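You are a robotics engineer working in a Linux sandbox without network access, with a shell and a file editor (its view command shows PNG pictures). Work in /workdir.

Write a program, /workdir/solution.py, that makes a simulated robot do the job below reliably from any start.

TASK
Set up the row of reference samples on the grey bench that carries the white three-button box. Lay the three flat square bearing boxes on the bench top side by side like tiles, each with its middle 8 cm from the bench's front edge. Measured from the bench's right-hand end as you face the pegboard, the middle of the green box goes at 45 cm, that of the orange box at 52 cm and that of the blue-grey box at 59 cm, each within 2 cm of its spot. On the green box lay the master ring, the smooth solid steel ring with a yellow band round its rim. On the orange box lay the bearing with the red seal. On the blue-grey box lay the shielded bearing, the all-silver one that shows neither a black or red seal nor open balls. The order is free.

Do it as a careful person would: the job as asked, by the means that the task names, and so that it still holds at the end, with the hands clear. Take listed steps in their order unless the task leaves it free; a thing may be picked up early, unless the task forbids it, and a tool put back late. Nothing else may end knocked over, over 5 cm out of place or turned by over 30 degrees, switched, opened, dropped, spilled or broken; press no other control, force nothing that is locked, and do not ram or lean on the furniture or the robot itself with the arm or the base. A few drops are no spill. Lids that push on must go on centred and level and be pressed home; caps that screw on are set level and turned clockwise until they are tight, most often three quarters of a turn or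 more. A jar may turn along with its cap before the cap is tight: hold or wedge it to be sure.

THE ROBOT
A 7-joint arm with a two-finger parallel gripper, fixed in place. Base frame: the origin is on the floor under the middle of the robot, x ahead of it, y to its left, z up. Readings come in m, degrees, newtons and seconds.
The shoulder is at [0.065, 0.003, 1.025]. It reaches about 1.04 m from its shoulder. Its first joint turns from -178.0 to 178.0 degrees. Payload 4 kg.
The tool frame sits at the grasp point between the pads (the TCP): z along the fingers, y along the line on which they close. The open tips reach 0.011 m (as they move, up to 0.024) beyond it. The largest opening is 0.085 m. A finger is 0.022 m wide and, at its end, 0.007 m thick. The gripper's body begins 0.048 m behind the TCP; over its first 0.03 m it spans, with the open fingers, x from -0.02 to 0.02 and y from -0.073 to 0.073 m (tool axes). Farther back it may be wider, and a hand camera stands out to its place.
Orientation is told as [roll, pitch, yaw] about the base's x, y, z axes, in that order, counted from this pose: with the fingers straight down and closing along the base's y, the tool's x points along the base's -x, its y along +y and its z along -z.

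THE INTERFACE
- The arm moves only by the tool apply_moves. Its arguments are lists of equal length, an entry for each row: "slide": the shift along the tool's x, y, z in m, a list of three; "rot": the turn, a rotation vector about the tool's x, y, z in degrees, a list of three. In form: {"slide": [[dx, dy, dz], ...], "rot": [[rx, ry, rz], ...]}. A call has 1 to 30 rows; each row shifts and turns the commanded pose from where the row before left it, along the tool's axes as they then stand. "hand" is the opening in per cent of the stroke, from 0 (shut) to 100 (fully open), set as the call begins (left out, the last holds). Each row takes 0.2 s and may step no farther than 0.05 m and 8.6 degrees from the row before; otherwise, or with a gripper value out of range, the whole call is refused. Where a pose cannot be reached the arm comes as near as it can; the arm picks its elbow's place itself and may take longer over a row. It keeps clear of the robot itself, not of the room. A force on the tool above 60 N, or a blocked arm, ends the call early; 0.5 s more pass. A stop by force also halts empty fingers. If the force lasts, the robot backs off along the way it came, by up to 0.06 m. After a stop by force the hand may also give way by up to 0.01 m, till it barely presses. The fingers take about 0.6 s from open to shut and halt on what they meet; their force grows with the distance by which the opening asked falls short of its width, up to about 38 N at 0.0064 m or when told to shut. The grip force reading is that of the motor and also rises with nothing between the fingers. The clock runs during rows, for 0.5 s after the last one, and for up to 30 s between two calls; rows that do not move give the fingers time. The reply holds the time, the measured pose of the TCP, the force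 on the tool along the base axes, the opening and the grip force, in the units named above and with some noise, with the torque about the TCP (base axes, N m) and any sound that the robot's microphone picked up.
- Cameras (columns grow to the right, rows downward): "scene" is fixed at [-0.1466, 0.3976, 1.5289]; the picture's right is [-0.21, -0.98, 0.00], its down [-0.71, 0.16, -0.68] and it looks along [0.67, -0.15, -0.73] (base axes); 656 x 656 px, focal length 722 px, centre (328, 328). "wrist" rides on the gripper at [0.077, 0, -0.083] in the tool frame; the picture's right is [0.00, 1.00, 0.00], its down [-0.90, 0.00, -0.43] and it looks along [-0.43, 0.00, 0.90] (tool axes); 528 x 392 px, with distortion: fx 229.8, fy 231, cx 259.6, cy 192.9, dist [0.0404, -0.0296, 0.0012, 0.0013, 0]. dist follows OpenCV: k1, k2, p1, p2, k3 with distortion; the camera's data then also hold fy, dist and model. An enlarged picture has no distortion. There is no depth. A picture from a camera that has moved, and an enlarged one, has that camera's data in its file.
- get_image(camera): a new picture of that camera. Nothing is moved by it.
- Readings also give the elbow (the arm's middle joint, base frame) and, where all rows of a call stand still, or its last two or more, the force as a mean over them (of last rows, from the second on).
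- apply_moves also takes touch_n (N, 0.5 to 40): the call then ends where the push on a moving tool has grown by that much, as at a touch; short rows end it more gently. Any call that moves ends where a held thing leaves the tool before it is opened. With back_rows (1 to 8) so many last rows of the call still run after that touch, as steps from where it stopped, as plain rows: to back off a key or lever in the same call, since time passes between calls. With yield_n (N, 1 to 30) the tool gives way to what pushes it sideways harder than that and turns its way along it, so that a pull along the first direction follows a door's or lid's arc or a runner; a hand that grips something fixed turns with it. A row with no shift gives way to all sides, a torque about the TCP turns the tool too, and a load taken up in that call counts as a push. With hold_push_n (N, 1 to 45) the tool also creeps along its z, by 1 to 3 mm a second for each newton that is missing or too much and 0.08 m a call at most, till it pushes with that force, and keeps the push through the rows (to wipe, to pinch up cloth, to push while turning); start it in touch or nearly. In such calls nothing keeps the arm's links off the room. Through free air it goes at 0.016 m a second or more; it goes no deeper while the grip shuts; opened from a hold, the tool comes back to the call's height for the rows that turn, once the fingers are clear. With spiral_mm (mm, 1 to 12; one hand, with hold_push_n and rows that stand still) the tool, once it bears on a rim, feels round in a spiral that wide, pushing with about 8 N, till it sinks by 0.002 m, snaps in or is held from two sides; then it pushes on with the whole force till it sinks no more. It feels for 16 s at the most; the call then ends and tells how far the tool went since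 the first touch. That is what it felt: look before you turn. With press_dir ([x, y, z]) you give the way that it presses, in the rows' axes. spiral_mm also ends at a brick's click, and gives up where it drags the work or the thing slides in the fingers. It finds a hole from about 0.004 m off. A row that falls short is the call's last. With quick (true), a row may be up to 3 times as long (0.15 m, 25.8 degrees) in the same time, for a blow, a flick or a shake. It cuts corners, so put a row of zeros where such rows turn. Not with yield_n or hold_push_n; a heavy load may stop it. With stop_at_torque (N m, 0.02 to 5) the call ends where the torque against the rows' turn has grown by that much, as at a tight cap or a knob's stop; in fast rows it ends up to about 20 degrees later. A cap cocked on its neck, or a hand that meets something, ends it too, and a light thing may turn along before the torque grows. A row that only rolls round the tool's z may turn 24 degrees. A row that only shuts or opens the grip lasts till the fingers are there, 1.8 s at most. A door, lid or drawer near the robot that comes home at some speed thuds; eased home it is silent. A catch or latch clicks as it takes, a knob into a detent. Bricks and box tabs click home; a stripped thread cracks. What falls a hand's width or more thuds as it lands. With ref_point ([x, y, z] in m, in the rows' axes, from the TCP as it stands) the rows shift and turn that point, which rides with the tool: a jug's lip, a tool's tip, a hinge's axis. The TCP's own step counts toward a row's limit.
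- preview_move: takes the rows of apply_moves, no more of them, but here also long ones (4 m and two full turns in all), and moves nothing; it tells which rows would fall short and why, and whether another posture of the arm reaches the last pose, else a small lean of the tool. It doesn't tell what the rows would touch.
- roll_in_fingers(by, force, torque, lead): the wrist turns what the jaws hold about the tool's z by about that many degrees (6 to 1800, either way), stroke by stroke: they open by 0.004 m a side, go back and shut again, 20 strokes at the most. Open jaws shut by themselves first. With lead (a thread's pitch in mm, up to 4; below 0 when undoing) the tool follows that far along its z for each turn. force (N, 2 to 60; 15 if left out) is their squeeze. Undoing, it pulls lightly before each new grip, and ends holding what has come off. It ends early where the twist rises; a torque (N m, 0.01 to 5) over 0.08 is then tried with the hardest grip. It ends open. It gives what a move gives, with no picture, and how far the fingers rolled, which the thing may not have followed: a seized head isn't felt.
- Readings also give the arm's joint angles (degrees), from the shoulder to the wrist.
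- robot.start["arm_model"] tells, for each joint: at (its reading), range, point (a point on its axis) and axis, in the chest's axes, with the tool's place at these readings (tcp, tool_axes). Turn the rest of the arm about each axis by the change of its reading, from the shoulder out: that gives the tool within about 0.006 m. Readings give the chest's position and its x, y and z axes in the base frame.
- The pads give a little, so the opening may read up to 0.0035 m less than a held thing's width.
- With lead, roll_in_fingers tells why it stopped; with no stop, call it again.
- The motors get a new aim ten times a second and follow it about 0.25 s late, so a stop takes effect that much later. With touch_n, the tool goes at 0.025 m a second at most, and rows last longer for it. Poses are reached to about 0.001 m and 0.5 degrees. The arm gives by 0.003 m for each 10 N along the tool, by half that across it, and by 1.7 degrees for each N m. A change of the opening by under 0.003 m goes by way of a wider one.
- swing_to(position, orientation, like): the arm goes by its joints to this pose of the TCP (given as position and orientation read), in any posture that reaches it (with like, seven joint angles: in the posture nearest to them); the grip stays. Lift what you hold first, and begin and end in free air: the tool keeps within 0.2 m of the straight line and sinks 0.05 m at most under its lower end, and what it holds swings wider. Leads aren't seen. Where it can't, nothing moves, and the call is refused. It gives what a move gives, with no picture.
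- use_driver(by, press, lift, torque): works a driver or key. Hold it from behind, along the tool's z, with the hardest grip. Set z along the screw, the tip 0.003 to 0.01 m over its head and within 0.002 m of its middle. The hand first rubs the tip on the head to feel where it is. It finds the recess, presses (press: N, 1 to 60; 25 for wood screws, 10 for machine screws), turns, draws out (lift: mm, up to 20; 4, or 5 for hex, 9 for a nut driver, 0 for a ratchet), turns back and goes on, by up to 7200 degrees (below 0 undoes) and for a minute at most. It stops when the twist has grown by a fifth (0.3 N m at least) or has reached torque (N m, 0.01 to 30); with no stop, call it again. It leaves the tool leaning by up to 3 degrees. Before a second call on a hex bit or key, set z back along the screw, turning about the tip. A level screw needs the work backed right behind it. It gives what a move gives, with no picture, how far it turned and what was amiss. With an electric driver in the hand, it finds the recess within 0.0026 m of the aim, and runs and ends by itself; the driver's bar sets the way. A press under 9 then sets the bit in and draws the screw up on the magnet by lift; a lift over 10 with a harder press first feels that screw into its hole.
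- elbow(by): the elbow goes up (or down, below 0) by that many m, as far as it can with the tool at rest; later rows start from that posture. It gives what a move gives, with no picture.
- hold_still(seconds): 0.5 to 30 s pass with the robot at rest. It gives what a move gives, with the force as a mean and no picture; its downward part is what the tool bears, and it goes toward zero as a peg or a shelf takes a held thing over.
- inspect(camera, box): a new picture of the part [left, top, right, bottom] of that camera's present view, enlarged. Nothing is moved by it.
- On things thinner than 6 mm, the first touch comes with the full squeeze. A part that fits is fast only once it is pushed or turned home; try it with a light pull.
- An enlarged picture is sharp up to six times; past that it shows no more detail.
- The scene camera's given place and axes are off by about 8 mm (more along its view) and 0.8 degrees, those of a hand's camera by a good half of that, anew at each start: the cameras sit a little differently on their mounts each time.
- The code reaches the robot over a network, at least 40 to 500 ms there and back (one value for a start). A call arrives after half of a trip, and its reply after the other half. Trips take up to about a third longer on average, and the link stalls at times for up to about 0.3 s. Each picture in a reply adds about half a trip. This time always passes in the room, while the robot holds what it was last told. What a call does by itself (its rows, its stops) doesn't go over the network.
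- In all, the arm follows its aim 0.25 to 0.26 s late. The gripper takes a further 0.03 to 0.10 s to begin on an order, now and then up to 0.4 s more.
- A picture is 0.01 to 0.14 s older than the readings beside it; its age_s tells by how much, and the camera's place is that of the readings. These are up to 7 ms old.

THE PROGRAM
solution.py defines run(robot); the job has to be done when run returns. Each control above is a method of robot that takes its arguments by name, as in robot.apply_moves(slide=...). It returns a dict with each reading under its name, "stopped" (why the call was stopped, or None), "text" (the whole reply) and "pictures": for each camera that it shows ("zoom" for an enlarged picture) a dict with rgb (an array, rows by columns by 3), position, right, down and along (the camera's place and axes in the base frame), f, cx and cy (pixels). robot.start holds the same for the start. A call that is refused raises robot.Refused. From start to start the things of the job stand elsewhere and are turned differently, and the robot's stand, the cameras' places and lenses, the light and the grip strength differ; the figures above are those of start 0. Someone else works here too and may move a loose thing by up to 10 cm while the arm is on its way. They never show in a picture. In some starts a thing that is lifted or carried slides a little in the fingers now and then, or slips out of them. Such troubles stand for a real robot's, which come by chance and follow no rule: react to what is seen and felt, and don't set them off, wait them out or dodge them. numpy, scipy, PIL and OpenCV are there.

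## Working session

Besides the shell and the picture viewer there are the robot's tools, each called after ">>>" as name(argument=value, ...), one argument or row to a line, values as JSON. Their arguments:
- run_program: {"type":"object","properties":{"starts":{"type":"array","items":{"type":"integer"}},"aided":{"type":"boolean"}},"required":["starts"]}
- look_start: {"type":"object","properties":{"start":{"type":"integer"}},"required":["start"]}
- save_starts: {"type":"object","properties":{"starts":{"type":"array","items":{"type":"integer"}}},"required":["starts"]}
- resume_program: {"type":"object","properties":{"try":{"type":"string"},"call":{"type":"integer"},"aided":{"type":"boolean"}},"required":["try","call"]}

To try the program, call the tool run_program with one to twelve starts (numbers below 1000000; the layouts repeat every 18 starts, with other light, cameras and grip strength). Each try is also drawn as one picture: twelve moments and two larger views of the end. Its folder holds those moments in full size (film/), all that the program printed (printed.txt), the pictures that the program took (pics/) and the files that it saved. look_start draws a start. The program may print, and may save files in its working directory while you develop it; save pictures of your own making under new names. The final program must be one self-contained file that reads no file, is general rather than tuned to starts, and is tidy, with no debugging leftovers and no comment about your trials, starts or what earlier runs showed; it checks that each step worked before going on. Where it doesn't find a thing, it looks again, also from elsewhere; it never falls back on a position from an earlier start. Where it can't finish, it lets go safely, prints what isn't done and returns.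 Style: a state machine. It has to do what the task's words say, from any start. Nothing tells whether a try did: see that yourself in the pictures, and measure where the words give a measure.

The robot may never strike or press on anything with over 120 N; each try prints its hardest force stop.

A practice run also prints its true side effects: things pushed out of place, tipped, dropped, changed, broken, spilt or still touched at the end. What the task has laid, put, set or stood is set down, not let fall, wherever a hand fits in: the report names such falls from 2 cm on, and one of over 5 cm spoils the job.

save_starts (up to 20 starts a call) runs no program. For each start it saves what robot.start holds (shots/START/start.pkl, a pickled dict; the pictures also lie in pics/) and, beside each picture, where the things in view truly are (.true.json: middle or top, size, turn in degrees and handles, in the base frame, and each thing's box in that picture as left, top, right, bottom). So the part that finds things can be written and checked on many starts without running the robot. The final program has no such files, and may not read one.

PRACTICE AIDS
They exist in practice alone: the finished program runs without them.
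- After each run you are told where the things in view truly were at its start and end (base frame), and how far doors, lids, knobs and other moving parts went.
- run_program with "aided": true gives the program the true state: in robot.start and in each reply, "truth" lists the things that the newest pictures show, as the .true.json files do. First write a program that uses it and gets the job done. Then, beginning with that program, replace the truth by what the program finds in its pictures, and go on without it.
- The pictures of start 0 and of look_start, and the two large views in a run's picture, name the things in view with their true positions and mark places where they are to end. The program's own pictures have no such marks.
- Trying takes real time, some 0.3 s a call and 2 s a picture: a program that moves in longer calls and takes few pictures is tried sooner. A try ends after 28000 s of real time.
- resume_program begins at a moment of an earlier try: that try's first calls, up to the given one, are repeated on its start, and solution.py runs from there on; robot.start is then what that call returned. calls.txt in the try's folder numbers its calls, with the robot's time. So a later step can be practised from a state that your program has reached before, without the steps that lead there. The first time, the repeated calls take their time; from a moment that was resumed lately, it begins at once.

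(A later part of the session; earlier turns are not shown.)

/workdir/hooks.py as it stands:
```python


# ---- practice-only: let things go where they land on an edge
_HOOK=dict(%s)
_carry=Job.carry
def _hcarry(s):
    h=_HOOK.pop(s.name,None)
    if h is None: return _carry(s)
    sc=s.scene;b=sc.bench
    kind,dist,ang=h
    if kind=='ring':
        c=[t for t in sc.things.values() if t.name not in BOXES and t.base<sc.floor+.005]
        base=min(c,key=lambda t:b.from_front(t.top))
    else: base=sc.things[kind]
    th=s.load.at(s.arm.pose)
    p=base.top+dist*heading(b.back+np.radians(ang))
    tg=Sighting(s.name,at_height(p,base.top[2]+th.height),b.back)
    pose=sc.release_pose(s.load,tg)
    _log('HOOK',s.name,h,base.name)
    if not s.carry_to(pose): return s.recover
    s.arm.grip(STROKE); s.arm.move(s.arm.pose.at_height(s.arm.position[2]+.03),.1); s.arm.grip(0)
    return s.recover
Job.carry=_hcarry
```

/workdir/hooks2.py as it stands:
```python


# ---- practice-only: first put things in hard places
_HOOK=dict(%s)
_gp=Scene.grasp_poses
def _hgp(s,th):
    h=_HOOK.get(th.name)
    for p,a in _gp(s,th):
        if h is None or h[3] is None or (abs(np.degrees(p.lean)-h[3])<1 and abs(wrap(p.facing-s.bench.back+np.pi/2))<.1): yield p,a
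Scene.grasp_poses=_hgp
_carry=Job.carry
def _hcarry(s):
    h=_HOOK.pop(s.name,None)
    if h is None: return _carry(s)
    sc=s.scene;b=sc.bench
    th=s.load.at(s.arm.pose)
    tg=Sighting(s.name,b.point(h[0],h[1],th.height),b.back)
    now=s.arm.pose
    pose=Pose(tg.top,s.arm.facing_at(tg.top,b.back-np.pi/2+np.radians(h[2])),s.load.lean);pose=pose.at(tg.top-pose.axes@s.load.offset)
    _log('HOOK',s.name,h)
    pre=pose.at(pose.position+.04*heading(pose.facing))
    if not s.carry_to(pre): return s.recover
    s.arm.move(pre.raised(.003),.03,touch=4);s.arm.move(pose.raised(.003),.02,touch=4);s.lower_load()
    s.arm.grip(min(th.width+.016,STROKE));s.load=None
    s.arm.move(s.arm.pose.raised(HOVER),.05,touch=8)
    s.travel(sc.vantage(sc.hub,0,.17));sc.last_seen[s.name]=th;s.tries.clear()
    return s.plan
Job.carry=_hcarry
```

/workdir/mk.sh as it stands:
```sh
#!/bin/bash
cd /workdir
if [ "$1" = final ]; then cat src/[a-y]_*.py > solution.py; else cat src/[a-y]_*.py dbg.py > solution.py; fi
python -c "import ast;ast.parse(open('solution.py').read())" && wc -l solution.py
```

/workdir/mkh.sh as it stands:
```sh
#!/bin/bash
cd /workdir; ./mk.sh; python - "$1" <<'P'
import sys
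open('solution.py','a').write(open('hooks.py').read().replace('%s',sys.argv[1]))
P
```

```bash
cd /workdir && for r in runs/008_start0 runs/009_start0 runs/010_start16 runs/011_start21 runs/014_start0; do echo $r $(grep -h "^_HOOK=" $r/solution.py); done; sed -i 's/s.lower_load()/s.lower_load(s.arm.pose)/' hooks2.py; grep -n "HOOK" runs/011_start*/log.txt runs/014*/log.txt
```

```text
runs/008_start0 _HOOK=dict(master=('green',0.042,0),red=('orange',0.055,10),shielded=('ring',0.04,180))
runs/009_start0 _HOOK=dict(master=('green',0.042,0),red=('orange',0.055,10),shielded=('ring',0.04,180))
runs/010_start16 _HOOK=dict(orange=('green',0.05,10),**{'blue-grey':('ring',0.045,150)},master=('green',0.036,-20),red=('green',0.045,70),shielded=('blue-grey',0.04,60))
runs/011_start21 _HOOK=dict(green=('ring',0.05,170),orange=('green',0.055,-15),master=('orange',0.05,0),red=('ring',0.02,90),shielded=('orange',0.01,0))
runs/014_start0 _HOOK=dict(green=(0.93,0.205,60,-30),master=(0.862,0.30,0,-30),red=(0.33,0.035,0,None),**{'blue-grey':(0.42,0.225,30,0)})
runs/011_start21/log.txt:82:HOOK green ('ring', 0.05, 170) red
runs/011_start21/log.txt:142:HOOK orange ('green', 0.055, -15) green
runs/011_start21/log.txt:180:HOOK red ('ring', 0.02, 90) other 1
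runs/011_start21/log.txt:339:HOOK master ('orange', 0.05, 0) orange
runs/011_start21/log.txt:426:HOOK shielded ('orange', 0.01, 0) orange
runs/011_start28/log.txt:107:HOOK orange ('green', 0.055, -15) green
runs/011_start28/log.txt:203:HOOK red ('ring', 0.02, 90) other 1
runs/011_start28/log.txt:277:HOOK shielded ('orange', 0.01, 0) orange
runs/014_start0/log.txt:85:HOOK green (0.93, 0.205, 60, -30)
runs/014_start0/log.txt:186:HOOK blue-grey (0.42, 0.225, 30, 0)
runs/014_start0/log.txt:381:HOOK master (0.862, 0.3, 0, -30)
runs/014_start0/log.txt:482:HOOK red (0.33, 0.035, 0, None)
runs/014_start27/log.txt:85:HOOK green (0.93, 0.205, 60, -30)
runs/014_start27/log.txt:200:HOOK blue-grey (0.42, 0.225, 30, 0)
runs/014_start27/log.txt:266:HOOK master (0.862, 0.3, 0, -30)
runs/014_start27/log.txt:470:HOOK red (0.33, 0.035, 0, None)
```

```bash
cd /workdir && ./mkh.sh "orange=('green',0.05,10),master=('green',0.042,0),red=('orange',0.055,10),shielded=('ring',0.04,180)"
```

```text
1732 solution.py
```

>>> run_program(
  starts=[16,21],
)

```text
start 16: the program ran to its end; ended at 444 s after 240 calls; force stops 0; side effects: none; picture: runs/016_start16/film.png
truly, at the start (base frame, m): bearing box middle [0.243, 0.45, 0.811], turned -45.0 degrees; width bench top top [0.412, 0.564, 0.8], turned -45.0 degrees; bearing box middle [0.363, 0.344, 0.811], turned -45.0 degrees; bearing box middle [0.476, 0.231, 0.81], turned -45.0 degrees; width master ring middle [0.346, 0.477, 0.808], turned 138.0 degrees; red sealed bearing middle [0.575, 0.09, 0.808], turned -45.0 degrees; shielded bearing middle [0.575, 0.337, 0.808], turned -19.0 degrees; inner ring middle [0.575, 0.09, 0.808], turned to -0.0 degrees (shut 0.0, open 360.0); width gauge start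 button middle [0.635, 0.232, 0.858], slid to -0.0 (shut 0.0, open 0.004); width bench upper right drawer key middle [0.525, -0.099, 0.713], turned to -0.0 degrees (shut 0.0, open 90.0); m-six by twenty-two cap screw middle [0.578, 0.251, 0.805], turned -25.0 degrees
truly, at the end (base frame, m): bearing box middle [0.4, 0.141, 0.811], turned -44.0 degrees; width bench top top [0.412, 0.564, 0.8], turned -45.0 degrees; bearing box middle [0.35, 0.19, 0.811], turned -135.0 degrees; bearing box middle [0.3, 0.24, 0.81], turned -45.0 degrees; width master ring middle [0.401, 0.14, 0.83], turned 75.0 degrees; red sealed bearing middle [0.35, 0.19, 0.83], turned -136.0 degrees; shielded bearing middle [0.301, 0.238, 0.829], turned 42.0 degrees; inner ring middle [0.35, 0.19, 0.83], turned to 2.1 degrees (shut 0.0, open 360.0); inner ring middle [0.301, 0.238, 0.829], turned to 2.6 degrees (shut 0.0, open 360.0); inner ring middle [0.49, 0.359, 0.808], turned to -0.0 degrees (shut 0.0, open 360.0); open bearing middle [0.49, 0.359, 0.808], turned -171.0 degrees; m-six by twenty-two cap screw middle [0.578, 0.251, 0.805], turned -25.0 degrees; black sealed bearing middle [0.43, 0.419, 0.808], turned 9.0 degrees; inner ring middle [0.43, 0.419, 0.808], turned to 0.0 degrees (shut 0.0, open 360.0); width gauge start button middle [0.635, 0.232, 0.858], slid to -0.0 (shut 0.0, open 0.004); locating mandrel middle [0.511, 0.457, 0.817], turned -45.0 degrees
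truly, parts that move: inner ring turns from 0 (shut) to 360 (open) degrees: -0 at the start, -0 to -0 on the way, 0 at the end; width gauge start button slides from 0 (shut) to 4 (open) mm: -0 at the start, -0 to -0 on the way, -0 at the end; width bench upper right drawer key turns from 0 (shut) to 90 (open) degrees: -0 at the start, -0 to -0 on the way, -0 at the end; inner ring turns from 0 (shut) to 360 (open) degrees: -0 at the start, -0 to -0 on the way, 0 at the end; inner ring turns from 0 (shut) to 360 (open) degrees: -0 at the start, -0 to -0 on the way, -0 at the end; inner ring turns from 0 (shut) to 360 (open) degrees: -0 at the start, -0 to -0 on the way, 0 at the end; width gauge zero button slides from 0 (shut) to 4 (open) mm: -0 at the start, -0 to -0 on the way, -0 at the end; inner ring turns from 0 (shut) to 360 (open) degrees: -0 at the start, -0 to -0 on the way, -0 at the end
The row of samples is set up.
sea:ma sea:ma sea:re app:gr app:or rec:or app:or app:bl app:ma rec:ma app:ma app:re rec:re app:re app:sh rec:sh app:sh che

start 21: the program ran to its end; ended at 549 s after 267 calls; force stops 0; side effects: none; picture: runs/016_start21/film.png
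truly, at the start (base frame, m): bearing box middle [0.31, 0.524, 0.811], turned -45.0 degrees; width bench top top [0.482, 0.635, 0.8], turned -45.0 degrees; bearing box middle [0.43, 0.418, 0.811], turned -45.0 degrees; bearing box middle [0.544, 0.305, 0.81], turned -45.0 degrees; width master ring middle [0.437, 0.552, 0.808], turned 72.0 degrees; red sealed bearing middle [0.602, 0.217, 0.808], turned 45.0 degrees; shielded bearing middle [0.643, 0.411, 0.808], turned -19.0 degrees; black sealed bearing middle [0.498, 0.492, 0.808], turned 9.0 degrees; inner ring middle [0.498, 0.492, 0.808], turned to -0.0 degrees (shut 0.0, open 360.0); inner ring middle [0.558, 0.432, 0.808], turned to -0.0 degrees (shut 0.0, open 360.0); open bearing middle [0.558, 0.432, 0.808], turned -171.0 degrees; inner ring middle [0.602, 0.217, 0.808], turned to -0.0 degrees (shut 0.0, open 360.0); sensor bracket middle [0.526, 0.591, 0.821], turned 55.0 degrees; probe holder middle [0.445, 0.637, 0.82], turned -20.0 degrees; locating mandrel middle [0.579, 0.531, 0.817], turned -45.0 degrees; m-six by twenty-two cap screw middle [0.645, 0.325, 0.805], turned -25.0 degrees
truly, at the end (base frame, m): bearing box middle [0.471, 0.208, 0.811], turned -46.0 degrees; bearing box middle [0.421, 0.261, 0.811], turned -135.0 degrees; bearing box middle [0.369, 0.31, 0.81], turned -45.0 degrees; width master ring middle [0.471, 0.21, 0.83], turned -172.0 degrees; red sealed bearing middle [0.422, 0.262, 0.83], turned 135.0 degrees; shielded bearing middle [0.371, 0.309, 0.829], turned 55.0 degrees; inner ring middle [0.422, 0.262, 0.83], turned to 0.0 degrees (shut 0.0, open 360.0); inner ring middle [0.371, 0.309, 0.829], turned to -0.0 degrees (shut 0.0, open 360.0); inner ring middle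 [0.558, 0.432, 0.808], turned to -0.0 degrees (shut 0.0, open 360.0); open bearing middle [0.558, 0.432, 0.808], turned -171.0 degrees; m-six by twenty-two cap screw middle [0.645, 0.325, 0.805], turned -25.0 degrees; black sealed bearing middle [0.498, 0.492, 0.808], turned 9.0 degrees; inner ring middle [0.498, 0.492, 0.808], turned to 0.0 degrees (shut 0.0, open 360.0); width gauge start button middle [0.706, 0.303, 0.858], slid to -0.0 (shut 0.0, open 0.004); locating mandrel middle [0.579, 0.531, 0.817], turned -45.0 degrees; width gauge zero button middle [0.748, 0.345, 0.858], slid to -0.0 (shut 0.0, open 0.004)
truly, parts that move: inner ring turns from 0 (shut) to 360 (open) degrees: -0 at the start, -0 to -0 on the way, 0 at the end; inner ring turns from 0 (shut) to 360 (open) degrees: -0 at the start, -0 to -0 on the way, -0 at the end; inner ring turns from 0 (shut) to 360 (open) degrees: -0 at the start, -0 to -0 on the way, -0 at the end; inner ring turns from 0 (shut) to 360 (open) degrees: -0 at the start, -0 to -0 on the way, -0 at the end; width gauge start button slides from 0 (shut) to 4 (open) mm: -0 at the start, -0 to -0 on the way, -0 at the end; width gauge zero button slides from 0 (shut) to 4 (open) mm: -0 at the start, -0 to -0 on the way, -0 at the end; width bench upper right drawer key turns from 0 (shut) to 90 (open) degrees: -0 at the start, -0 to -0 on the way, -0 at the end; inner ring turns from 0 (shut) to 360 (open) degrees: -0 at the start, -0 to -0 on the way, -0 at the end
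The row of samples is set up.
sea:ma sea:ma app:gr mis app:gr app:or rec:or app:or app:or app:bl app:ma rec:ma app:ma app:re rec:re app:re app:sh rec:sh app:sh che
```

```bash
cd /workdir && ./mk.sh final && grep -n -i -E "open\(|pickle|_log|debug|truth|start [0-9]|trial[^s]|practice" solution.py; cp solution.py final_candidate.py; md5sum solution.py
```

```text
1666 solution.py
7c069a26de1a50ccb671e5ee153af127  solution.py
```

>>> run_program(
  starts=[2000,2001,2002,2003,2004,2005,2006,2007,2008,2009,2010,2011],
)

```text
start 2000: the program ran to its end; ended at 432 s after 207 calls; force stops 0; side effects: none; picture: runs/017_start2000/film.png
truly, at the start (base frame, m): bearing box middle [0.217, 0.617, 0.811], turned -45.0 degrees; width bench top top [0.447, 0.67, 0.8], turned -45.0 degrees; bearing box middle [0.337, 0.511, 0.811], turned -45.0 degrees; bearing box middle [0.45, 0.398, 0.81], turned -45.0 degrees; width master ring middle [0.327, 0.639, 0.808], turned -59.0 degrees; red sealed bearing middle [0.549, 0.257, 0.808], turned -45.0 degrees; shielded bearing middle [0.549, 0.504, 0.808], turned -19.0 degrees; inner ring middle [0.549, 0.257, 0.808], turned to -0.0 degrees (shut 0.0, open 360.0); width gauge start button middle [0.67, 0.338, 0.858], slid to -0.0 (shut 0.0, open 0.004); m-six by twenty-two cap screw middle [0.552, 0.418, 0.805], turned -25.0 degrees; width gauge zero button middle [0.713, 0.381, 0.858], slid to -0.0 (shut 0.0, open 0.004); inner ring middle [0.549, 0.504, 0.808], turned to -0.0 degrees (shut 0.0, open 360.0); open bearing middle [0.464, 0.526, 0.808], turned -171.0 degrees; inner ring middle [0.464, 0.526, 0.808], turned to -0.0 degrees (shut 0.0, open 360.0); m-six by twenty-two cap screw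 middle [0.629, 0.478, 0.805], turned 35.0 degrees; width gauge stop button middle [0.755, 0.423, 0.858], slid to -0.0 (shut 0.0, open 0.004)
truly, at the end (base frame, m): bearing box middle [0.436, 0.245, 0.811], turned -135.0 degrees; width bench top top [0.447, 0.67, 0.8], turned -45.0 degrees; bearing box middle [0.386, 0.297, 0.811], turned -45.0 degrees; bearing box middle [0.336, 0.346, 0.81], turned -45.0 degrees; width master ring middle [0.435, 0.244, 0.83], turned -85.0 degrees; red sealed bearing middle [0.387, 0.297, 0.83], turned -45.0 degrees; shielded bearing middle [0.337, 0.345, 0.829], turned -94.0 degrees; inner ring middle [0.387, 0.297, 0.83], turned to -0.0 degrees (shut 0.0, open 360.0); inner ring middle [0.337, 0.345, 0.829], turned to -0.0 degrees (shut 0.0, open 360.0); m-six by twenty-two cap screw middle [0.552, 0.418, 0.805], turned -25.0 degrees; open bearing middle [0.464, 0.526, 0.808], turned -171.0 degrees; inner ring middle [0.464, 0.526, 0.808], turned to -0.0 degrees (shut 0.0, open 360.0); width gauge start button middle [0.67, 0.338, 0.858], slid to -0.0 (shut 0.0, open 0.004); black sealed bearing middle [0.404, 0.586, 0.808], turned 9.0 degrees; inner ring middle [0.404, 0.586, 0.808], turned to -0.0 degrees (shut 0.0, open 360.0); m-six by twenty-two cap screw middle [0.629, 0.478, 0.805], turned 35.0 degrees
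truly, parts that move: inner ring turns from 0 (shut) to 360 (open) degrees: -0 at the start, -0 to -0 on the way, -0 at the end; width gauge start button slides from 0 (shut) to 4 (open) mm: -0 at the start, -0 to -0 on the way, -0 at the end; width gauge zero button slides from 0 (shut) to 4 (open) mm: -0 at the start, -0 to -0 on the way, -0 at the end; inner ring turns from 0 (shut) to 360 (open) degrees: -0 at the start, -0 to -0 on the way, 0 at the end; inner ring turns from 0 (shut) to 360 (open) degrees: -0 at the start, -0 to -0 on the way, -0 at the end; width gauge stop button slides from 0 (shut) to 4 (open) mm: -0 at the start, -0 to -0 on the way, -0 at the end; inner ring turns from 0 (shut) to 360 (open) degrees: -0 at the start, -0 to -0 on the way, -0 at the end; width bench upper right drawer key turns from 0 (shut) to 90 (open) degrees: -0 at the start, -0 to -0 on the way, -0 at the end
The row of samples is set up.

start 2001: the program ran to its end; ended at 328 s after 180 calls; force stops 0; side effects: none; picture: runs/017_start2001/film.png
truly, at the start (base frame, m): bearing box middle [0.31, 0.524, 0.811], turned -45.0 degrees; bearing box middle [0.43, 0.418, 0.811], turned -45.0 degrees; bearing box middle [0.544, 0.305, 0.81], turned -45.0 degrees; width master ring middle [0.437, 0.552, 0.808], turned 72.0 degrees; red sealed bearing middle [0.602, 0.217, 0.808], turned 45.0 degrees; shielded bearing middle [0.643, 0.411, 0.808], turned -19.0 degrees; inner ring middle [0.602, 0.217, 0.808], turned to -0.0 degrees (shut 0.0, open 360.0); width bench upper right drawer key middle [0.595, -0.028, 0.713], turned to -0.0 degrees (shut 0.0, open 90.0); width gauge start button middle [0.706, 0.303, 0.858], slid to -0.0 (shut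 0.0, open 0.004); m-six by twenty-two cap screw middle [0.645, 0.325, 0.805], turned -25.0 degrees; air fitting middle [0.85, 0.14, 0.808], turned -12.0 degrees; width bench upper right drawer middle [0.677, 0.062, 0.652], slid to 0.0 (shut 0.0, open 0.3); air fitting middle [0.875, 0.111, 0.808], turned 111.0 degrees; width gauge zero button middle [0.748, 0.345, 0.858], slid to -0.0 (shut 0.0, open 0.004); inner ring middle [0.643, 0.411, 0.808], turned to -0.0 degrees (shut 0.0, open 360.0); m-six by twenty-two cap screw middle [0.723, 0.385, 0.805], turned 35.0 degrees
truly, at the end (base frame, m): bearing box middle [0.471, 0.208, 0.811], turned -135.0 degrees; bearing box middle [0.422, 0.263, 0.811], turned -45.0 degrees; bearing box middle [0.371, 0.31, 0.81], turned -45.0 degrees; width master ring middle [0.472, 0.209, 0.83], turned 117.0 degrees; red sealed bearing middle [0.423, 0.262, 0.83], turned 29.0 degrees; shielded bearing middle [0.371, 0.307, 0.829], turned -93.0 degrees; inner ring middle [0.423, 0.262, 0.83], turned to 0.0 degrees (shut 0.0, open 360.0); inner ring middle [0.371, 0.307, 0.829], turned to -0.0 degrees (shut 0.0, open 360.0); open bearing middle [0.558, 0.432, 0.808], turned -171.0 degrees; inner ring middle [0.558, 0.432, 0.808], turned to -0.0 degrees (shut 0.0, open 360.0); m-six by twenty-two cap screw middle [0.645, 0.325, 0.805], turned -25.0 degrees; inner ring middle [0.498, 0.492, 0.808], turned to -0.0 degrees (shut 0.0, open 360.0); black sealed bearing middle [0.498, 0.492, 0.808], turned 9.0 degrees; width gauge start button middle [0.706, 0.303, 0.858], slid to -0.0 (shut 0.0, open 0.004); locating mandrel middle [0.579, 0.531, 0.817], turned -45.0 degrees; width gauge zero button middle [0.748, 0.345, 0.858], slid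 to -0.0 (shut 0.0, open 0.004)
truly, parts that move: inner ring turns from 0 (shut) to 360 (open) degrees: -0 at the start, -0 to -0 on the way, -0 at the end; width bench upper right drawer key turns from 0 (shut) to 90 (open) degrees: -0 at the start, -0 to -0 on the way, -0 at the end; width gauge start button slides from 0 (shut) to 4 (open) mm: -0 at the start, -0 to -0 on the way, -0 at the end; width bench upper right drawer slides from 0 (shut) to 300 (open) mm: 0 at the start, 0 to 0 on the way, 0 at the end; width gauge zero button slides from 0 (shut) to 4 (open) mm: -0 at the start, -0 to -0 on the way, -0 at the end; inner ring turns from 0 (shut) to 360 (open) degrees: -0 at the start, -0 to -0 on the way, -0 at the end; inner ring turns from 0 (shut) to 360 (open) degrees: -0 at the start, -0 to -0 on the way, -0 at the end; inner ring turns from 0 (shut) to 360 (open) degrees: -0 at the start, -0 to -0 on the way, -0 at the end
The row of samples is set up.

start 2002: the program ran to its end; ended at 354 s after 195 calls; force stops 0; side effects: none; picture: runs/017_start2002/film.png
truly, at the start (base frame, m): bearing box middle [0.284, 0.551, 0.811], turned -45.0 degrees; width bench top top [0.518, 0.599, 0.8], turned -45.0 degrees; bearing box middle [0.404, 0.445, 0.811], turned -45.0 degrees; bearing box middle [0.517, 0.332, 0.81], turned -45.0 degrees; width master ring middle [0.411, 0.579, 0.808], turned 72.0 degrees; red sealed bearing middle [0.593, 0.209, 0.808], turned -116.0 degrees; shielded bearing middle [0.616, 0.438, 0.808], turned -19.0 degrees; inner ring middle [0.471, 0.519, 0.808], turned to -0.0 degrees (shut 0.0, open 360.0); black sealed bearing middle [0.471, 0.519, 0.808], turned 9.0 degrees; inner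 ring middle [0.531, 0.459, 0.808], turned to -0.0 degrees (shut 0.0, open 360.0); open bearing middle [0.531, 0.459, 0.808], turned -171.0 degrees; sensor bracket middle [0.499, 0.618, 0.821], turned 55.0 degrees; probe holder middle [0.418, 0.664, 0.82], turned -20.0 degrees; locating mandrel middle [0.552, 0.558, 0.817], turned -45.0 degrees; m-six by twenty-two cap screw middle [0.619, 0.352, 0.805], turned -25.0 degrees; inner ring middle [0.616, 0.438, 0.808], turned to -0.0 degrees (shut 0.0, open 360.0)
truly, at the end (base frame, m): bearing box middle [0.507, 0.174, 0.811], turned -135.0 degrees; width bench top top [0.518, 0.599, 0.8], turned -45.0 degrees; bearing box middle [0.456, 0.225, 0.811], turned -45.0 degrees; bearing box middle [0.406, 0.275, 0.81], turned -44.0 degrees; width master ring middle [0.506, 0.174, 0.83], turned 117.0 degrees; red sealed bearing middle [0.457, 0.225, 0.83], turned -147.0 degrees; shielded bearing middle [0.408, 0.276, 0.829], turned -93.0 degrees; inner ring middle [0.457, 0.225, 0.83], turned to 0.0 degrees (shut 0.0, open 360.0); inner ring middle [0.408, 0.276, 0.829], turned to 0.2 degrees (shut 0.0, open 360.0); m-six by twenty-two cap screw middle [0.619, 0.352, 0.805], turned -25.0 degrees; inner ring middle [0.531, 0.459, 0.808], turned to -0.0 degrees (shut 0.0, open 360.0); open bearing middle [0.531, 0.459, 0.808], turned -171.0 degrees; width gauge start button middle [0.741, 0.267, 0.858], slid to -0.0 (shut 0.0, open 0.004); inner ring middle [0.471, 0.519, 0.808], turned to -0.0 degrees (shut 0.0, open 360.0); black sealed bearing middle [0.471, 0.519, 0.808], turned 9.0 degrees; m-six by twenty-two cap screw middle [0.696, 0.411, 0.805], turned 35.0 degrees
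truly, parts that move: inner ring turns from 0 (shut) to 360 (open) degrees: -0 at the start, -0 to -0 on the way, -0 at the end; inner ring turns from 0 (shut) to 360 (open) degrees: -0 at the start, -0 to -0 on the way, -0 at the end; inner ring turns from 0 (shut) to 360 (open) degrees: -0 at the start, -0 to -0 on the way, -0 at the end; inner ring turns from 0 (shut) to 360 (open) degrees: -0 at the start, -0 to -0 on the way, 0 at the end; width gauge start button slides from 0 (shut) to 4 (open) mm: -0 at the start, -0 to -0 on the way, -0 at the end; inner ring turns from 0 (shut) to 360 (open) degrees: -0 at the start, -0 to -0 on the way, -0 at the end; width gauge zero button slides from 0 (shut) to 4 (open) mm: -0 at the start, -0 to -0 on the way, -0 at the end; inner ring turns from 0 (shut) to 360 (open) degrees: 0 at the start, 0 to 0 on the way, 0 at the end
The row of samples is set up.

start 2003: the program ran to its end; ended at 349 s after 167 calls; force stops 0; side effects: none; picture: runs/017_start2003/film.png
truly, at the start (base frame, m): bearing box middle [0.226, 0.537, 0.811], turned -45.0 degrees; width bench top top [0.447, 0.599, 0.8], turned -45.0 degrees; bearing box middle [0.346, 0.431, 0.811], turned -45.0 degrees; bearing box middle [0.459, 0.318, 0.81], turned -45.0 degrees; width master ring middle [0.353, 0.566, 0.808], turned 72.0 degrees; red sealed bearing middle [0.516, 0.243, 0.808], turned -150.0 degrees; shielded bearing middle [0.558, 0.424, 0.808], turned -19.0 degrees; black sealed bearing middle [0.413, 0.506, 0.808], turned 9.0 degrees; inner ring middle [0.413, 0.506, 0.808], turned to -0.0 degrees (shut 0.0, open 360.0); probe holder middle [0.36, 0.651, 0.82], turned -20.0 degrees; sensor bracket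 middle [0.442, 0.605, 0.821], turned 55.0 degrees
truly, at the end (base frame, m): bearing box middle [0.437, 0.171, 0.811], turned -45.0 degrees; bearing box middle [0.385, 0.226, 0.811], turned -44.0 degrees; bearing box middle [0.335, 0.274, 0.81], turned -45.0 degrees; width master ring middle [0.438, 0.171, 0.83], turned 117.0 degrees; red sealed bearing middle [0.386, 0.227, 0.83], turned -135.0 degrees; shielded bearing middle [0.337, 0.273, 0.829], turned -18.0 degrees; inner ring middle [0.386, 0.227, 0.83], turned to -0.0 degrees (shut 0.0, open 360.0); inner ring middle [0.337, 0.273, 0.829], turned to -0.0 degrees (shut 0.0, open 360.0); m-six by twenty-two cap screw middle [0.561, 0.338, 0.805], turned -25.0 degrees; open bearing middle [0.474, 0.446, 0.808], turned -171.0 degrees; inner ring middle [0.474, 0.446, 0.808], turned to -0.0 degrees (shut 0.0, open 360.0); width gauge start button middle [0.67, 0.268, 0.858], slid to -0.0 (shut 0.0, open 0.004); black sealed bearing middle [0.413, 0.506, 0.808], turned 9.0 degrees; inner ring middle [0.413, 0.506, 0.808], turned to -0.0 degrees (shut 0.0, open 360.0); m-six by twenty-two cap screw middle [0.639, 0.398, 0.805], turned 35.0 degrees; width gauge zero button middle [0.713, 0.31, 0.858], slid to -0.0 (shut 0.0, open 0.004)
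truly, parts that move: inner ring turns from 0 (shut) to 360 (open) degrees: -0 at the start, -0 to -0 on the way, -0 at the end; inner ring turns from 0 (shut) to 360 (open) degrees: -0 at the start, -0 to -0 on the way, -0 at the end; inner ring turns from 0 (shut) to 360 (open) degrees: -0 at the start, -0 to -0 on the way, -0 at the end; inner ring turns from 0 (shut) to 360 (open) degrees: -0 at the start, -0 to -0 on the way, -0 at the end; inner ring turns from 0 (shut) to 360 (open) degrees: -0 at the start, -0 to -0 on the way, -0 at the end; width gauge start button slides from 0 (shut) to 4 (open) mm: -0 at the start, -0 to -0 on the way, -0 at the end; width gauge zero button slides from 0 (shut) to 4 (open) mm: -0 at the start, -0 to -0 on the way, -0 at the end; inner ring turns from 0 (shut) to 360 (open) degrees: 0 at the start, 0 to 0 on the way, 0 at the end
The row of samples is set up.

start 2004: the program ran to its end; ended at 329 s after 184 calls; force stops 0; side effects: none; picture: runs/017_start2004/film.png
truly, at the start (base frame, m): bearing box middle [0.176, 0.517, 0.811], turned -45.0 degrees; width bench top top [0.412, 0.564, 0.8], turned -45.0 degrees; bearing box middle [0.296, 0.411, 0.811], turned -45.0 degrees; bearing box middle [0.409, 0.298, 0.81], turned -45.0 degrees; width master ring middle [0.303, 0.545, 0.808], turned 72.0 degrees; red sealed bearing middle [0.496, 0.193, 0.808], turned -80.0 degrees; shielded bearing middle [0.508, 0.404, 0.808], turned -19.0 degrees; inner ring middle [0.496, 0.193, 0.808], turned to -0.0 degrees (shut 0.0, open 360.0); width bench upper right drawer key middle [0.525, -0.098, 0.713], turned to -0.0 degrees (shut 0.0, open 90.0); width gauge start button middle [0.635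, 0.232, 0.858], slid to -0.0 (shut 0.0, open 0.004); air fitting middle [0.78, 0.069, 0.808], turned -12.0 degrees; width gauge zero button middle [0.677, 0.275, 0.858], slid to -0.0 (shut 0.0, open 0.004); m-six by twenty-two cap screw middle [0.511, 0.318, 0.805], turned -25.0 degrees; width bench upper right drawer middle [0.606, -0.009, 0.652], slid to 0.0 (shut 0.0, open 0.3)
truly, at the end (base frame, m): bearing box middle [0.402, 0.137, 0.811], turned -135.0 degrees; width bench top top [0.412, 0.564, 0.8], turned -45.0 degrees; bearing box middle [0.352, 0.191, 0.811], turned -45.0 degrees; bearing box middle [0.301, 0.241, 0.81], turned -135.0 degrees; width master ring middle [0.403, 0.137, 0.83], turned 116.0 degrees; red sealed bearing middle [0.352, 0.191, 0.83], turned -81.0 degrees; shielded bearing middle [0.301, 0.24, 0.829], turned -34.0 degrees; inner ring middle [0.352, 0.191, 0.83], turned to -0.7 degrees (shut 0.0, open 360.0); inner ring middle [0.301, 0.24, 0.829], turned to 0.0 degrees (shut 0.0, open 360.0); m-six by twenty-two cap screw middle [0.511, 0.318, 0.805], turned -25.0 degrees; inner ring middle [0.423, 0.425, 0.808], turned to -0.0 degrees (shut 0.0, open 360.0); open bearing middle [0.423, 0.425, 0.808], turned -171.0 degrees; width gauge start button middle [0.635, 0.232, 0.858], slid to -0.0 (shut 0.0, open 0.004); black sealed bearing middle [0.363, 0.485, 0.808], turned 9.0 degrees; inner ring middle [0.363, 0.485, 0.808], turned to -0.0 degrees (shut 0.0, open 360.0); m-six by twenty-two cap screw middle [0.588, 0.377, 0.805], turned 35.0 degrees
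truly, parts that move: inner ring turns from 0 (shut) to 360 (open) degrees: -0 at the start, -0 to -0 on the way, -0 at the end; width bench upper right drawer key turns from 0 (shut) to 90 (open) degrees: -0 at the start, -0 to -0 on the way, -0 at the end; width gauge start button slides from 0 (shut) to 4 (open) mm: -0 at the start, -0 to -0 on the way, -0 at the end; width gauge zero button slides from 0 (shut) to 4 (open) mm: -0 at the start, -0 to -0 on the way, -0 at the end; width bench upper right drawer slides from 0 (shut) to 300 (open) mm: 0 at the start, 0 to 0 on the way, 0 at the end; inner ring turns from 0 (shut) to 360 (open) degrees: -0 at the start, -0 to -0 on the way, -0 at the end; inner ring turns from 0 (shut) to 360 (open) degrees: -0 at the start, -0 to -0 on the way, -0 at the end; inner ring turns from 0 (shut) to 360 (open) degrees: -0 at the start, -0 to -0 on the way, -0 at the end
The row of samples is set up.

start 2005: the program ran to its end; ended at 309 s after 159 calls; force stops 0; side effects: none; picture: runs/017_start2005/film.png
truly, at the start (base frame, m): bearing box middle [0.217, 0.547, 0.811], turned -45.0 degrees; width bench top top [0.447, 0.599, 0.8], turned -45.0 degrees; bearing box middle [0.337, 0.441, 0.811], turned -45.0 degrees; bearing box middle [0.45, 0.328, 0.81], turned -45.0 degrees; width master ring middle [0.344, 0.575, 0.808], turned 72.0 degrees; red sealed bearing middle [0.514, 0.248, 0.808], turned -175.0 degrees; shielded bearing middle [0.549, 0.434, 0.808], turned -19.0 degrees; inner ring middle [0.404, 0.515, 0.808], turned to -0.0 degrees (shut 0.0, open 360.0); black sealed bearing middle [0.404, 0.515, 0.808], turned 9.0 degrees; inner ring middle [0.464, 0.455, 0.808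], turned to -0.0 degrees (shut 0.0, open 360.0); open bearing middle [0.464, 0.455, 0.808], turned -171.0 degrees; sensor bracket middle [0.433, 0.614, 0.821], turned 55.0 degrees; inner ring middle [0.514, 0.248, 0.808], turned to -0.0 degrees (shut 0.0, open 360.0); locating mandrel middle [0.486, 0.554, 0.817], turned -45.0 degrees; m-six by twenty-two cap screw middle [0.552, 0.348, 0.805], turned -25.0 degrees; inner ring middle [0.549, 0.434, 0.808], turned to -0.0 degrees (shut 0.0, open 360.0)
truly, at the end (base frame, m): bearing box middle [0.436, 0.175, 0.811], turned -45.0 degrees; width bench top top [0.447, 0.599, 0.8], turned -45.0 degrees; bearing box middle [0.385, 0.226, 0.811], turned -45.0 degrees; bearing box middle [0.335, 0.276, 0.81], turned -45.0 degrees; width master ring middle [0.435, 0.175, 0.83], turned 116.0 degrees; red sealed bearing middle [0.386, 0.225, 0.83], turned -159.0 degrees; shielded bearing middle [0.335, 0.274, 0.829], turned -18.0 degrees; inner ring middle [0.386, 0.225, 0.83], turned to 0.2 degrees (shut 0.0, open 360.0); inner ring middle [0.335, 0.274, 0.829], turned to 0.0 degrees (shut 0.0, open 360.0); m-six by twenty-two cap screw middle [0.552, 0.348, 0.805], turned -25.0 degrees; inner ring middle [0.464, 0.455, 0.808], turned to -0.0 degrees (shut 0.0, open 360.0); open bearing middle [0.464, 0.455, 0.808], turned -171.0 degrees; inner ring middle [0.404, 0.515, 0.808], turned to -0.0 degrees (shut 0.0, open 360.0); black sealed bearing middle [0.404, 0.515, 0.808], turned 9.0 degrees; m-six by twenty-two cap screw middle [0.629, 0.407, 0.805], turned 35.0 degrees; locating mandrel middle [0.486, 0.554, 0.817], turned -45.0 degrees
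truly, parts that move: inner ring turns from 0 (shut) to 360 (open) degrees: -0 at the start, -0 to -0 on the way, -0 at the end; inner ring turns from 0 (shut) to 360 (open) degrees: -0 at the start, -0 to -0 on the way, -0 at the end; inner ring turns from 0 (shut) to 360 (open) degrees: -0 at the start, -0 to -0 on the way, -0 at the end; inner ring turns from 0 (shut) to 360 (open) degrees: -0 at the start, -0 to -0 on the way, -0 at the end; inner ring turns from 0 (shut) to 360 (open) degrees: -0 at the start, -0 to -0 on the way, -0 at the end; width gauge start button slides from 0 (shut) to 4 (open) mm: -0 at the start, -0 to -0 on the way, -0 at the end; width gauge zero button slides from 0 (shut) to 4 (open) mm: -0 at the start, -0 to -0 on the way, -0 at the end; inner ring turns from 0 (shut) to 360 (open) degrees: -0 at the start, -0 to -0 on the way, -0 at the end
The row of samples is set up.

start 2006: the program ran to its end; ended at 318 s after 157 calls; force stops 0; side effects: none; picture: runs/017_start2006/film.png
truly, at the start (base frame, m): bearing box middle [0.242, 0.451, 0.811], turned -45.0 degrees; width bench top top [0.412, 0.564, 0.8], turned -45.0 degrees; bearing box middle [0.362, 0.345, 0.811], turned -45.0 degrees; bearing box middle [0.475, 0.232, 0.81], turned -45.0 degrees; width master ring middle [0.369, 0.48, 0.808], turned 72.0 degrees; red sealed bearing middle [0.525, 0.136, 0.808], turned 98.0 degrees; shielded bearing middle [0.574, 0.338, 0.808], turned -19.0 degrees; open bearing middle [0.489, 0.359, 0.808], turned -171.0 degrees; inner ring middle [0.489, 0.359, 0.808], turned to -0.0 degrees (shut 0.0, open 360.0); inner ring middle [0.429, 0.419, 0.808], turned to -0.0 degrees (shut 0.0, open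 360.0); black sealed bearing middle [0.429, 0.419, 0.808], turned 9.0 degrees; inner ring middle [0.574, 0.338, 0.808], turned to -0.0 degrees (shut 0.0, open 360.0); locating mandrel middle [0.51, 0.458, 0.817], turned -45.0 degrees; m-six by twenty-two cap screw middle [0.577, 0.252, 0.805], turned -25.0 degrees; width gauge start button middle [0.635, 0.232, 0.858], slid to -0.0 (shut 0.0, open 0.004); sensor bracket middle [0.457, 0.518, 0.821], turned 55.0 degrees
truly, at the end (base frame, m): bearing box middle [0.401, 0.139, 0.811], turned -45.0 degrees; width bench top top [0.412, 0.564, 0.8], turned -45.0 degrees; bearing box middle [0.35, 0.191, 0.811], turned -44.0 degrees; bearing box middle [0.299, 0.24, 0.81], turned -45.0 degrees; width master ring middle [0.401, 0.138, 0.83], turned 116.0 degrees; red sealed bearing middle [0.35, 0.19, 0.83], turned 99.0 degrees; shielded bearing middle [0.299, 0.239, 0.829], turned -15.0 degrees; inner ring middle [0.35, 0.19, 0.83], turned to 0.1 degrees (shut 0.0, open 360.0); inner ring middle [0.299, 0.239, 0.829], turned to -2.1 degrees (shut 0.0, open 360.0); open bearing middle [0.489, 0.359, 0.808], turned -171.0 degrees; inner ring middle [0.489, 0.359, 0.808], turned to -0.0 degrees (shut 0.0, open 360.0); m-six by twenty-two cap screw middle [0.577, 0.252, 0.805], turned -25.0 degrees; inner ring middle [0.429, 0.419, 0.808], turned to -0.0 degrees (shut 0.0, open 360.0); black sealed bearing middle [0.429, 0.419, 0.808], turned 9.0 degrees; width gauge start button middle [0.635, 0.232, 0.858], slid to -0.0 (shut 0.0, open 0.004); locating mandrel middle [0.51, 0.458, 0.817], turned -45.0 degrees
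truly, parts that move: inner ring turns from 0 (shut) to 360 (open) degrees: -0 at the start, -0 to -0 on the way, -0 at the end; inner ring turns from 0 (shut) to 360 (open) degrees: -0 at the start, -0 to -0 on the way, -0 at the end; inner ring turns from 0 (shut) to 360 (open) degrees: -0 at the start, -0 to -0 on the way, 0 at the end; width gauge start button slides from 0 (shut) to 4 (open) mm: -0 at the start, -0 to -0 on the way, -0 at the end; inner ring turns from 0 (shut) to 360 (open) degrees: -0 at the start, -0 to -0 on the way, 0 at the end; width bench upper right drawer key turns from 0 (shut) to 90 (open) degrees: -0 at the start, -0 to -0 on the way, -0 at the end; inner ring turns from 0 (shut) to 360 (open) degrees: -0 at the start, -0 to -0 on the way, -0 at the end; width bench upper right drawer slides from 0 (shut) to 300 (open) mm: 0 at the start, 0 to 0 on the way, 0 at the end
The row of samples is set up.

start 2007: the program ran to its end; ended at 420 s after 203 calls; force stops 0; side effects: none; picture: runs/017_start2007/film.png
truly, at the start (base frame, m): bearing box middle [0.216, 0.547, 0.811], turned -45.0 degrees; width bench top top [0.447, 0.599, 0.8], turned -45.0 degrees; bearing box middle [0.336, 0.441, 0.811], turned -45.0 degrees; bearing box middle [0.45, 0.328, 0.81], turned -45.0 degrees; width master ring middle [0.343, 0.576, 0.808], turned 72.0 degrees; red sealed bearing middle [0.557, 0.198, 0.808], turned 18.0 degrees; shielded bearing middle [0.549, 0.434, 0.808], turned -19.0 degrees; black sealed bearing middle [0.404, 0.516, 0.808], turned 9.0 degrees; inner ring middle [0.404, 0.516, 0.808], turned to -0.0 degrees (shut 0.0, open 360.0); inner ring middle [0.464, 0.456, 0.808], turned to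 -0.0 degrees (shut 0.0, open 360.0); open bearing middle [0.464, 0.456, 0.808], turned -171.0 degrees; sensor bracket middle [0.432, 0.615, 0.821], turned 55.0 degrees; locating mandrel middle [0.485, 0.555, 0.817], turned -45.0 degrees; probe holder middle [0.35, 0.661, 0.82], turned -20.0 degrees; inner ring middle [0.549, 0.434, 0.808], turned to -0.0 degrees (shut 0.0, open 360.0); m-six by twenty-two cap screw middle [0.551, 0.348, 0.805], turned -25.0 degrees
truly, at the end (base frame, m): bearing box middle [0.44, 0.177, 0.811], turned -135.0 degrees; width bench top top [0.447, 0.599, 0.8], turned -45.0 degrees; bearing box middle [0.386, 0.226, 0.811], turned -45.0 degrees; bearing box middle [0.338, 0.277, 0.81], turned -45.0 degrees; width master ring middle [0.441, 0.176, 0.83], turned 114.0 degrees; red sealed bearing middle [0.386, 0.228, 0.83], turned 78.0 degrees; shielded bearing middle [0.337, 0.277, 0.829], turned -18.0 degrees; inner ring middle [0.386, 0.228, 0.83], turned to -0.0 degrees (shut 0.0, open 360.0); inner ring middle [0.337, 0.277, 0.829], turned to 0.0 degrees (shut 0.0, open 360.0); m-six by twenty-two cap screw middle [0.551, 0.348, 0.805], turned -25.0 degrees; inner ring middle [0.464, 0.456, 0.808], turned to -0.0 degrees (shut 0.0, open 360.0); open bearing middle [0.464, 0.456, 0.808], turned -171.0 degrees; width gauge start button middle [0.67, 0.268, 0.858], slid to -0.0 (shut 0.0, open 0.004); black sealed bearing middle [0.404, 0.516, 0.808], turned 9.0 degrees; inner ring middle [0.404, 0.516, 0.808], turned to -0.0 degrees (shut 0.0, open 360.0); m-six by twenty-two cap screw middle [0.629, 0.408, 0.805], turned 35.0 degrees
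truly, parts that move: inner ring turns from 0 (shut) to 360 (open) degrees: -0 at the start, -0 to -0 on the way, -0 at the end; inner ring turns from 0 (shut) to 360 (open) degrees: -0 at the start, -0 to -0 on the way, -0 at the end; inner ring turns from 0 (shut) to 360 (open) degrees: -0 at the start, -0 to -0 on the way, -0 at the end; inner ring turns from 0 (shut) to 360 (open) degrees: -0 at the start, -0 to -0 on the way, -0 at the end; width gauge start button slides from 0 (shut) to 4 (open) mm: -0 at the start, -0 to -0 on the way, -0 at the end; width gauge zero button slides from 0 (shut) to 4 (open) mm: -0 at the start, -0 to -0 on the way, -0 at the end; width gauge stop button slides from 0 (shut) to 4 (open) mm: -0 at the start, -0 to -0 on the way, -0 at the end; inner ring turns from 0 (shut) to 360 (open) degrees: -0 at the start, -0 to -0 on the way, -0 at the end
The row of samples is set up.

start 2008: the program ran to its end; ended at 314 s after 162 calls; force stops 0; side effects: none; picture: runs/017_start2008/film.png
truly, at the start (base frame, m): bearing box middle [0.305, 0.529, 0.811], turned -45.0 degrees; width bench top top [0.482, 0.635, 0.8], turned -45.0 degrees; bearing box middle [0.426, 0.423, 0.811], turned -45.0 degrees; bearing box middle [0.539, 0.31, 0.81], turned -45.0 degrees; width master ring middle [0.433, 0.557, 0.808], turned 72.0 degrees; red sealed bearing middle [0.581, 0.222, 0.808], turned -115.0 degrees; shielded bearing middle [0.638, 0.416, 0.808], turned -19.0 degrees; inner ring middle [0.581, 0.222, 0.808], turned to -0.0 degrees (shut 0.0, open 360.0); inner ring middle [0.553, 0.437, 0.808], turned to -0.0 degrees (shut 0.0, open 360.0); open bearing middle [0.553, 0.437, 0.808], turned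 -171.0 degrees; black sealed bearing middle [0.493, 0.497, 0.808], turned 9.0 degrees; inner ring middle [0.493, 0.497, 0.808], turned to -0.0 degrees (shut 0.0, open 360.0); m-six by twenty-two cap screw middle [0.64, 0.33, 0.805], turned -25.0 degrees; width gauge start button middle [0.706, 0.303, 0.858], slid to -0.0 (shut 0.0, open 0.004); inner ring middle [0.638, 0.416, 0.808], turned to -0.0 degrees (shut 0.0, open 360.0); locating mandrel middle [0.574, 0.536, 0.817], turned -45.0 degrees
truly, at the end (base frame, m): bearing box middle [0.475, 0.21, 0.811], turned -45.0 degrees; width bench top top [0.482, 0.635, 0.8], turned -45.0 degrees; bearing box middle [0.42, 0.261, 0.811], turned -46.0 degrees; bearing box middle [0.37, 0.311, 0.81], turned -45.0 degrees; width master ring middle [0.474, 0.209, 0.83], turned 134.0 degrees; red sealed bearing middle [0.42, 0.261, 0.83], turned -147.0 degrees; shielded bearing middle [0.369, 0.312, 0.829], turned -35.0 degrees; inner ring middle [0.42, 0.261, 0.83], turned to -0.0 degrees (shut 0.0, open 360.0); inner ring middle [0.369, 0.312, 0.829], turned to 0.0 degrees (shut 0.0, open 360.0); inner ring middle [0.553, 0.437, 0.808], turned to -0.0 degrees (shut 0.0, open 360.0); open bearing middle [0.553, 0.437, 0.808], turned -171.0 degrees; m-six by twenty-two cap screw middle [0.64, 0.33, 0.805], turned -25.0 degrees; black sealed bearing middle [0.493, 0.497, 0.808], turned 9.0 degrees; inner ring middle [0.493, 0.497, 0.808], turned to -0.0 degrees (shut 0.0, open 360.0); width gauge start button middle [0.706, 0.303, 0.858], slid to -0.0 (shut 0.0, open 0.004); locating mandrel middle [0.574, 0.536, 0.817], turned -45.0 degrees
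truly, parts that move: inner ring turns from 0 (shut) to 360 (open) degrees: -0 at the start, -0 to -0 on the way, -0 at the end; inner ring turns from 0 (shut) to 360 (open) degrees: -0 at the start, -0 to -0 on the way, -0 at the end; inner ring turns from 0 (shut) to 360 (open) degrees: -0 at the start, -0 to -0 on the way, -0 at the end; width gauge start button slides from 0 (shut) to 4 (open) mm: -0 at the start, -0 to -0 on the way, -0 at the end; inner ring turns from 0 (shut) to 360 (open) degrees: -0 at the start, -0 to -0 on the way, -0 at the end; width gauge zero button slides from 0 (shut) to 4 (open) mm: -0 at the start, -0 to -0 on the way, -0 at the end; inner ring turns from 0 (shut) to 360 (open) degrees: -0 at the start, -0 to -0 on the way, -0 at the end; inner ring turns from 0 (shut) to 360 (open) degrees: -0 at the start, -0 to -0 on the way, -0 at the end
The row of samples is set up.

start 2009: the program ran to its end; ended at 362 s after 193 calls; force stops 0; side effects: none; picture: runs/017_start2009/film.png
truly, at the start (base frame, m): bearing box middle [0.184, 0.508, 0.811], turned -45.0 degrees; width bench top top [0.412, 0.564, 0.8], turned -45.0 degrees; bearing box middle [0.305, 0.402, 0.811], turned -45.0 degrees; bearing box middle [0.418, 0.289, 0.81], turned -45.0 degrees; width master ring middle [0.298, 0.538, 0.808], turned -124.0 degrees; red sealed bearing middle [0.506, 0.171, 0.808], turned -99.0 degrees; shielded bearing middle [0.517, 0.395, 0.808], turned -19.0 degrees; width gauge start button middle [0.635, 0.232, 0.858], slid to -0.0 (shut 0.0, open 0.004); inner ring middle [0.506, 0.171, 0.808], turned to -0.0 degrees (shut 0.0, open 360.0); width gauge zero button middle [0.677, 0.275, 0.858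], slid to -0.0 (shut 0.0, open 0.004); m-six by twenty-two cap screw middle [0.519, 0.309, 0.805], turned -25.0 degrees; width gauge stop button middle [0.72, 0.317, 0.858], slid to -0.0 (shut 0.0, open 0.004); m-six by twenty-two cap screw middle [0.597, 0.369, 0.805], turned 35.0 degrees; air fitting middle [0.78, 0.069, 0.808], turned -12.0 degrees; inner ring middle [0.517, 0.395, 0.808], turned to -0.0 degrees (shut 0.0, open 360.0); air fitting middle [0.804, 0.04, 0.808], turned 111.0 degrees
truly, at the end (base frame, m): bearing box middle [0.401, 0.14, 0.811], turned -45.0 degrees; width bench top top [0.412, 0.564, 0.8], turned -45.0 degrees; bearing box middle [0.35, 0.19, 0.811], turned -45.0 degrees; bearing box middle [0.299, 0.238, 0.81], turned -45.0 degrees; width master ring middle [0.402, 0.138, 0.83], turned -81.0 degrees; red sealed bearing middle [0.35, 0.189, 0.83], turned -99.0 degrees; shielded bearing middle [0.299, 0.236, 0.829], turned -19.0 degrees; inner ring middle [0.35, 0.189, 0.83], turned to -0.0 degrees (shut 0.0, open 360.0); inner ring middle [0.299, 0.236, 0.829], turned to -0.0 degrees (shut 0.0, open 360.0); m-six by twenty-two cap screw middle [0.519, 0.309, 0.805], turned -25.0 degrees; inner ring middle [0.432, 0.417, 0.808], turned to -0.0 degrees (shut 0.0, open 360.0); open bearing middle [0.432, 0.417, 0.808], turned -171.0 degrees; width gauge start button middle [0.635, 0.232, 0.858], slid to -0.0 (shut 0.0, open 0.004); black sealed bearing middle [0.372, 0.477, 0.808], turned 9.0 degrees; inner ring middle [0.372, 0.477, 0.808], turned to -0.0 degrees (shut 0.0, open 360.0); m-six by twenty-two cap screw middle [0.597, 0.369, 0.805], turned 35.0 degrees
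truly, parts that move: width gauge start button slides from 0 (shut) to 4 (open) mm: -0 at the start, -0 to -0 on the way, -0 at the end; inner ring turns from 0 (shut) to 360 (open) degrees: -0 at the start, -0 to -0 on the way, -0 at the end; width gauge zero button slides from 0 (shut) to 4 (open) mm: -0 at the start, -0 to -0 on the way, -0 at the end; width gauge stop button slides from 0 (shut) to 4 (open) mm: -0 at the start, -0 to -0 on the way, -0 at the end; inner ring turns from 0 (shut) to 360 (open) degrees: -0 at the start, -0 to -0 on the way, -0 at the end; inner ring turns from 0 (shut) to 360 (open) degrees: -0 at the start, -0 to -0 on the way, -0 at the end; inner ring turns from 0 (shut) to 360 (open) degrees: -0 at the start, -0 to -0 on the way, -0 at the end; width bench upper right drawer key turns from 0 (shut) to 90 (open) degrees: -0 at the start, -0 to -0 on the way, -0 at the end
The row of samples is set up.

start 2010: the program ran to its end; ended at 313 s after 173 calls; force stops 0; side effects: none; picture: runs/017_start2010/film.png
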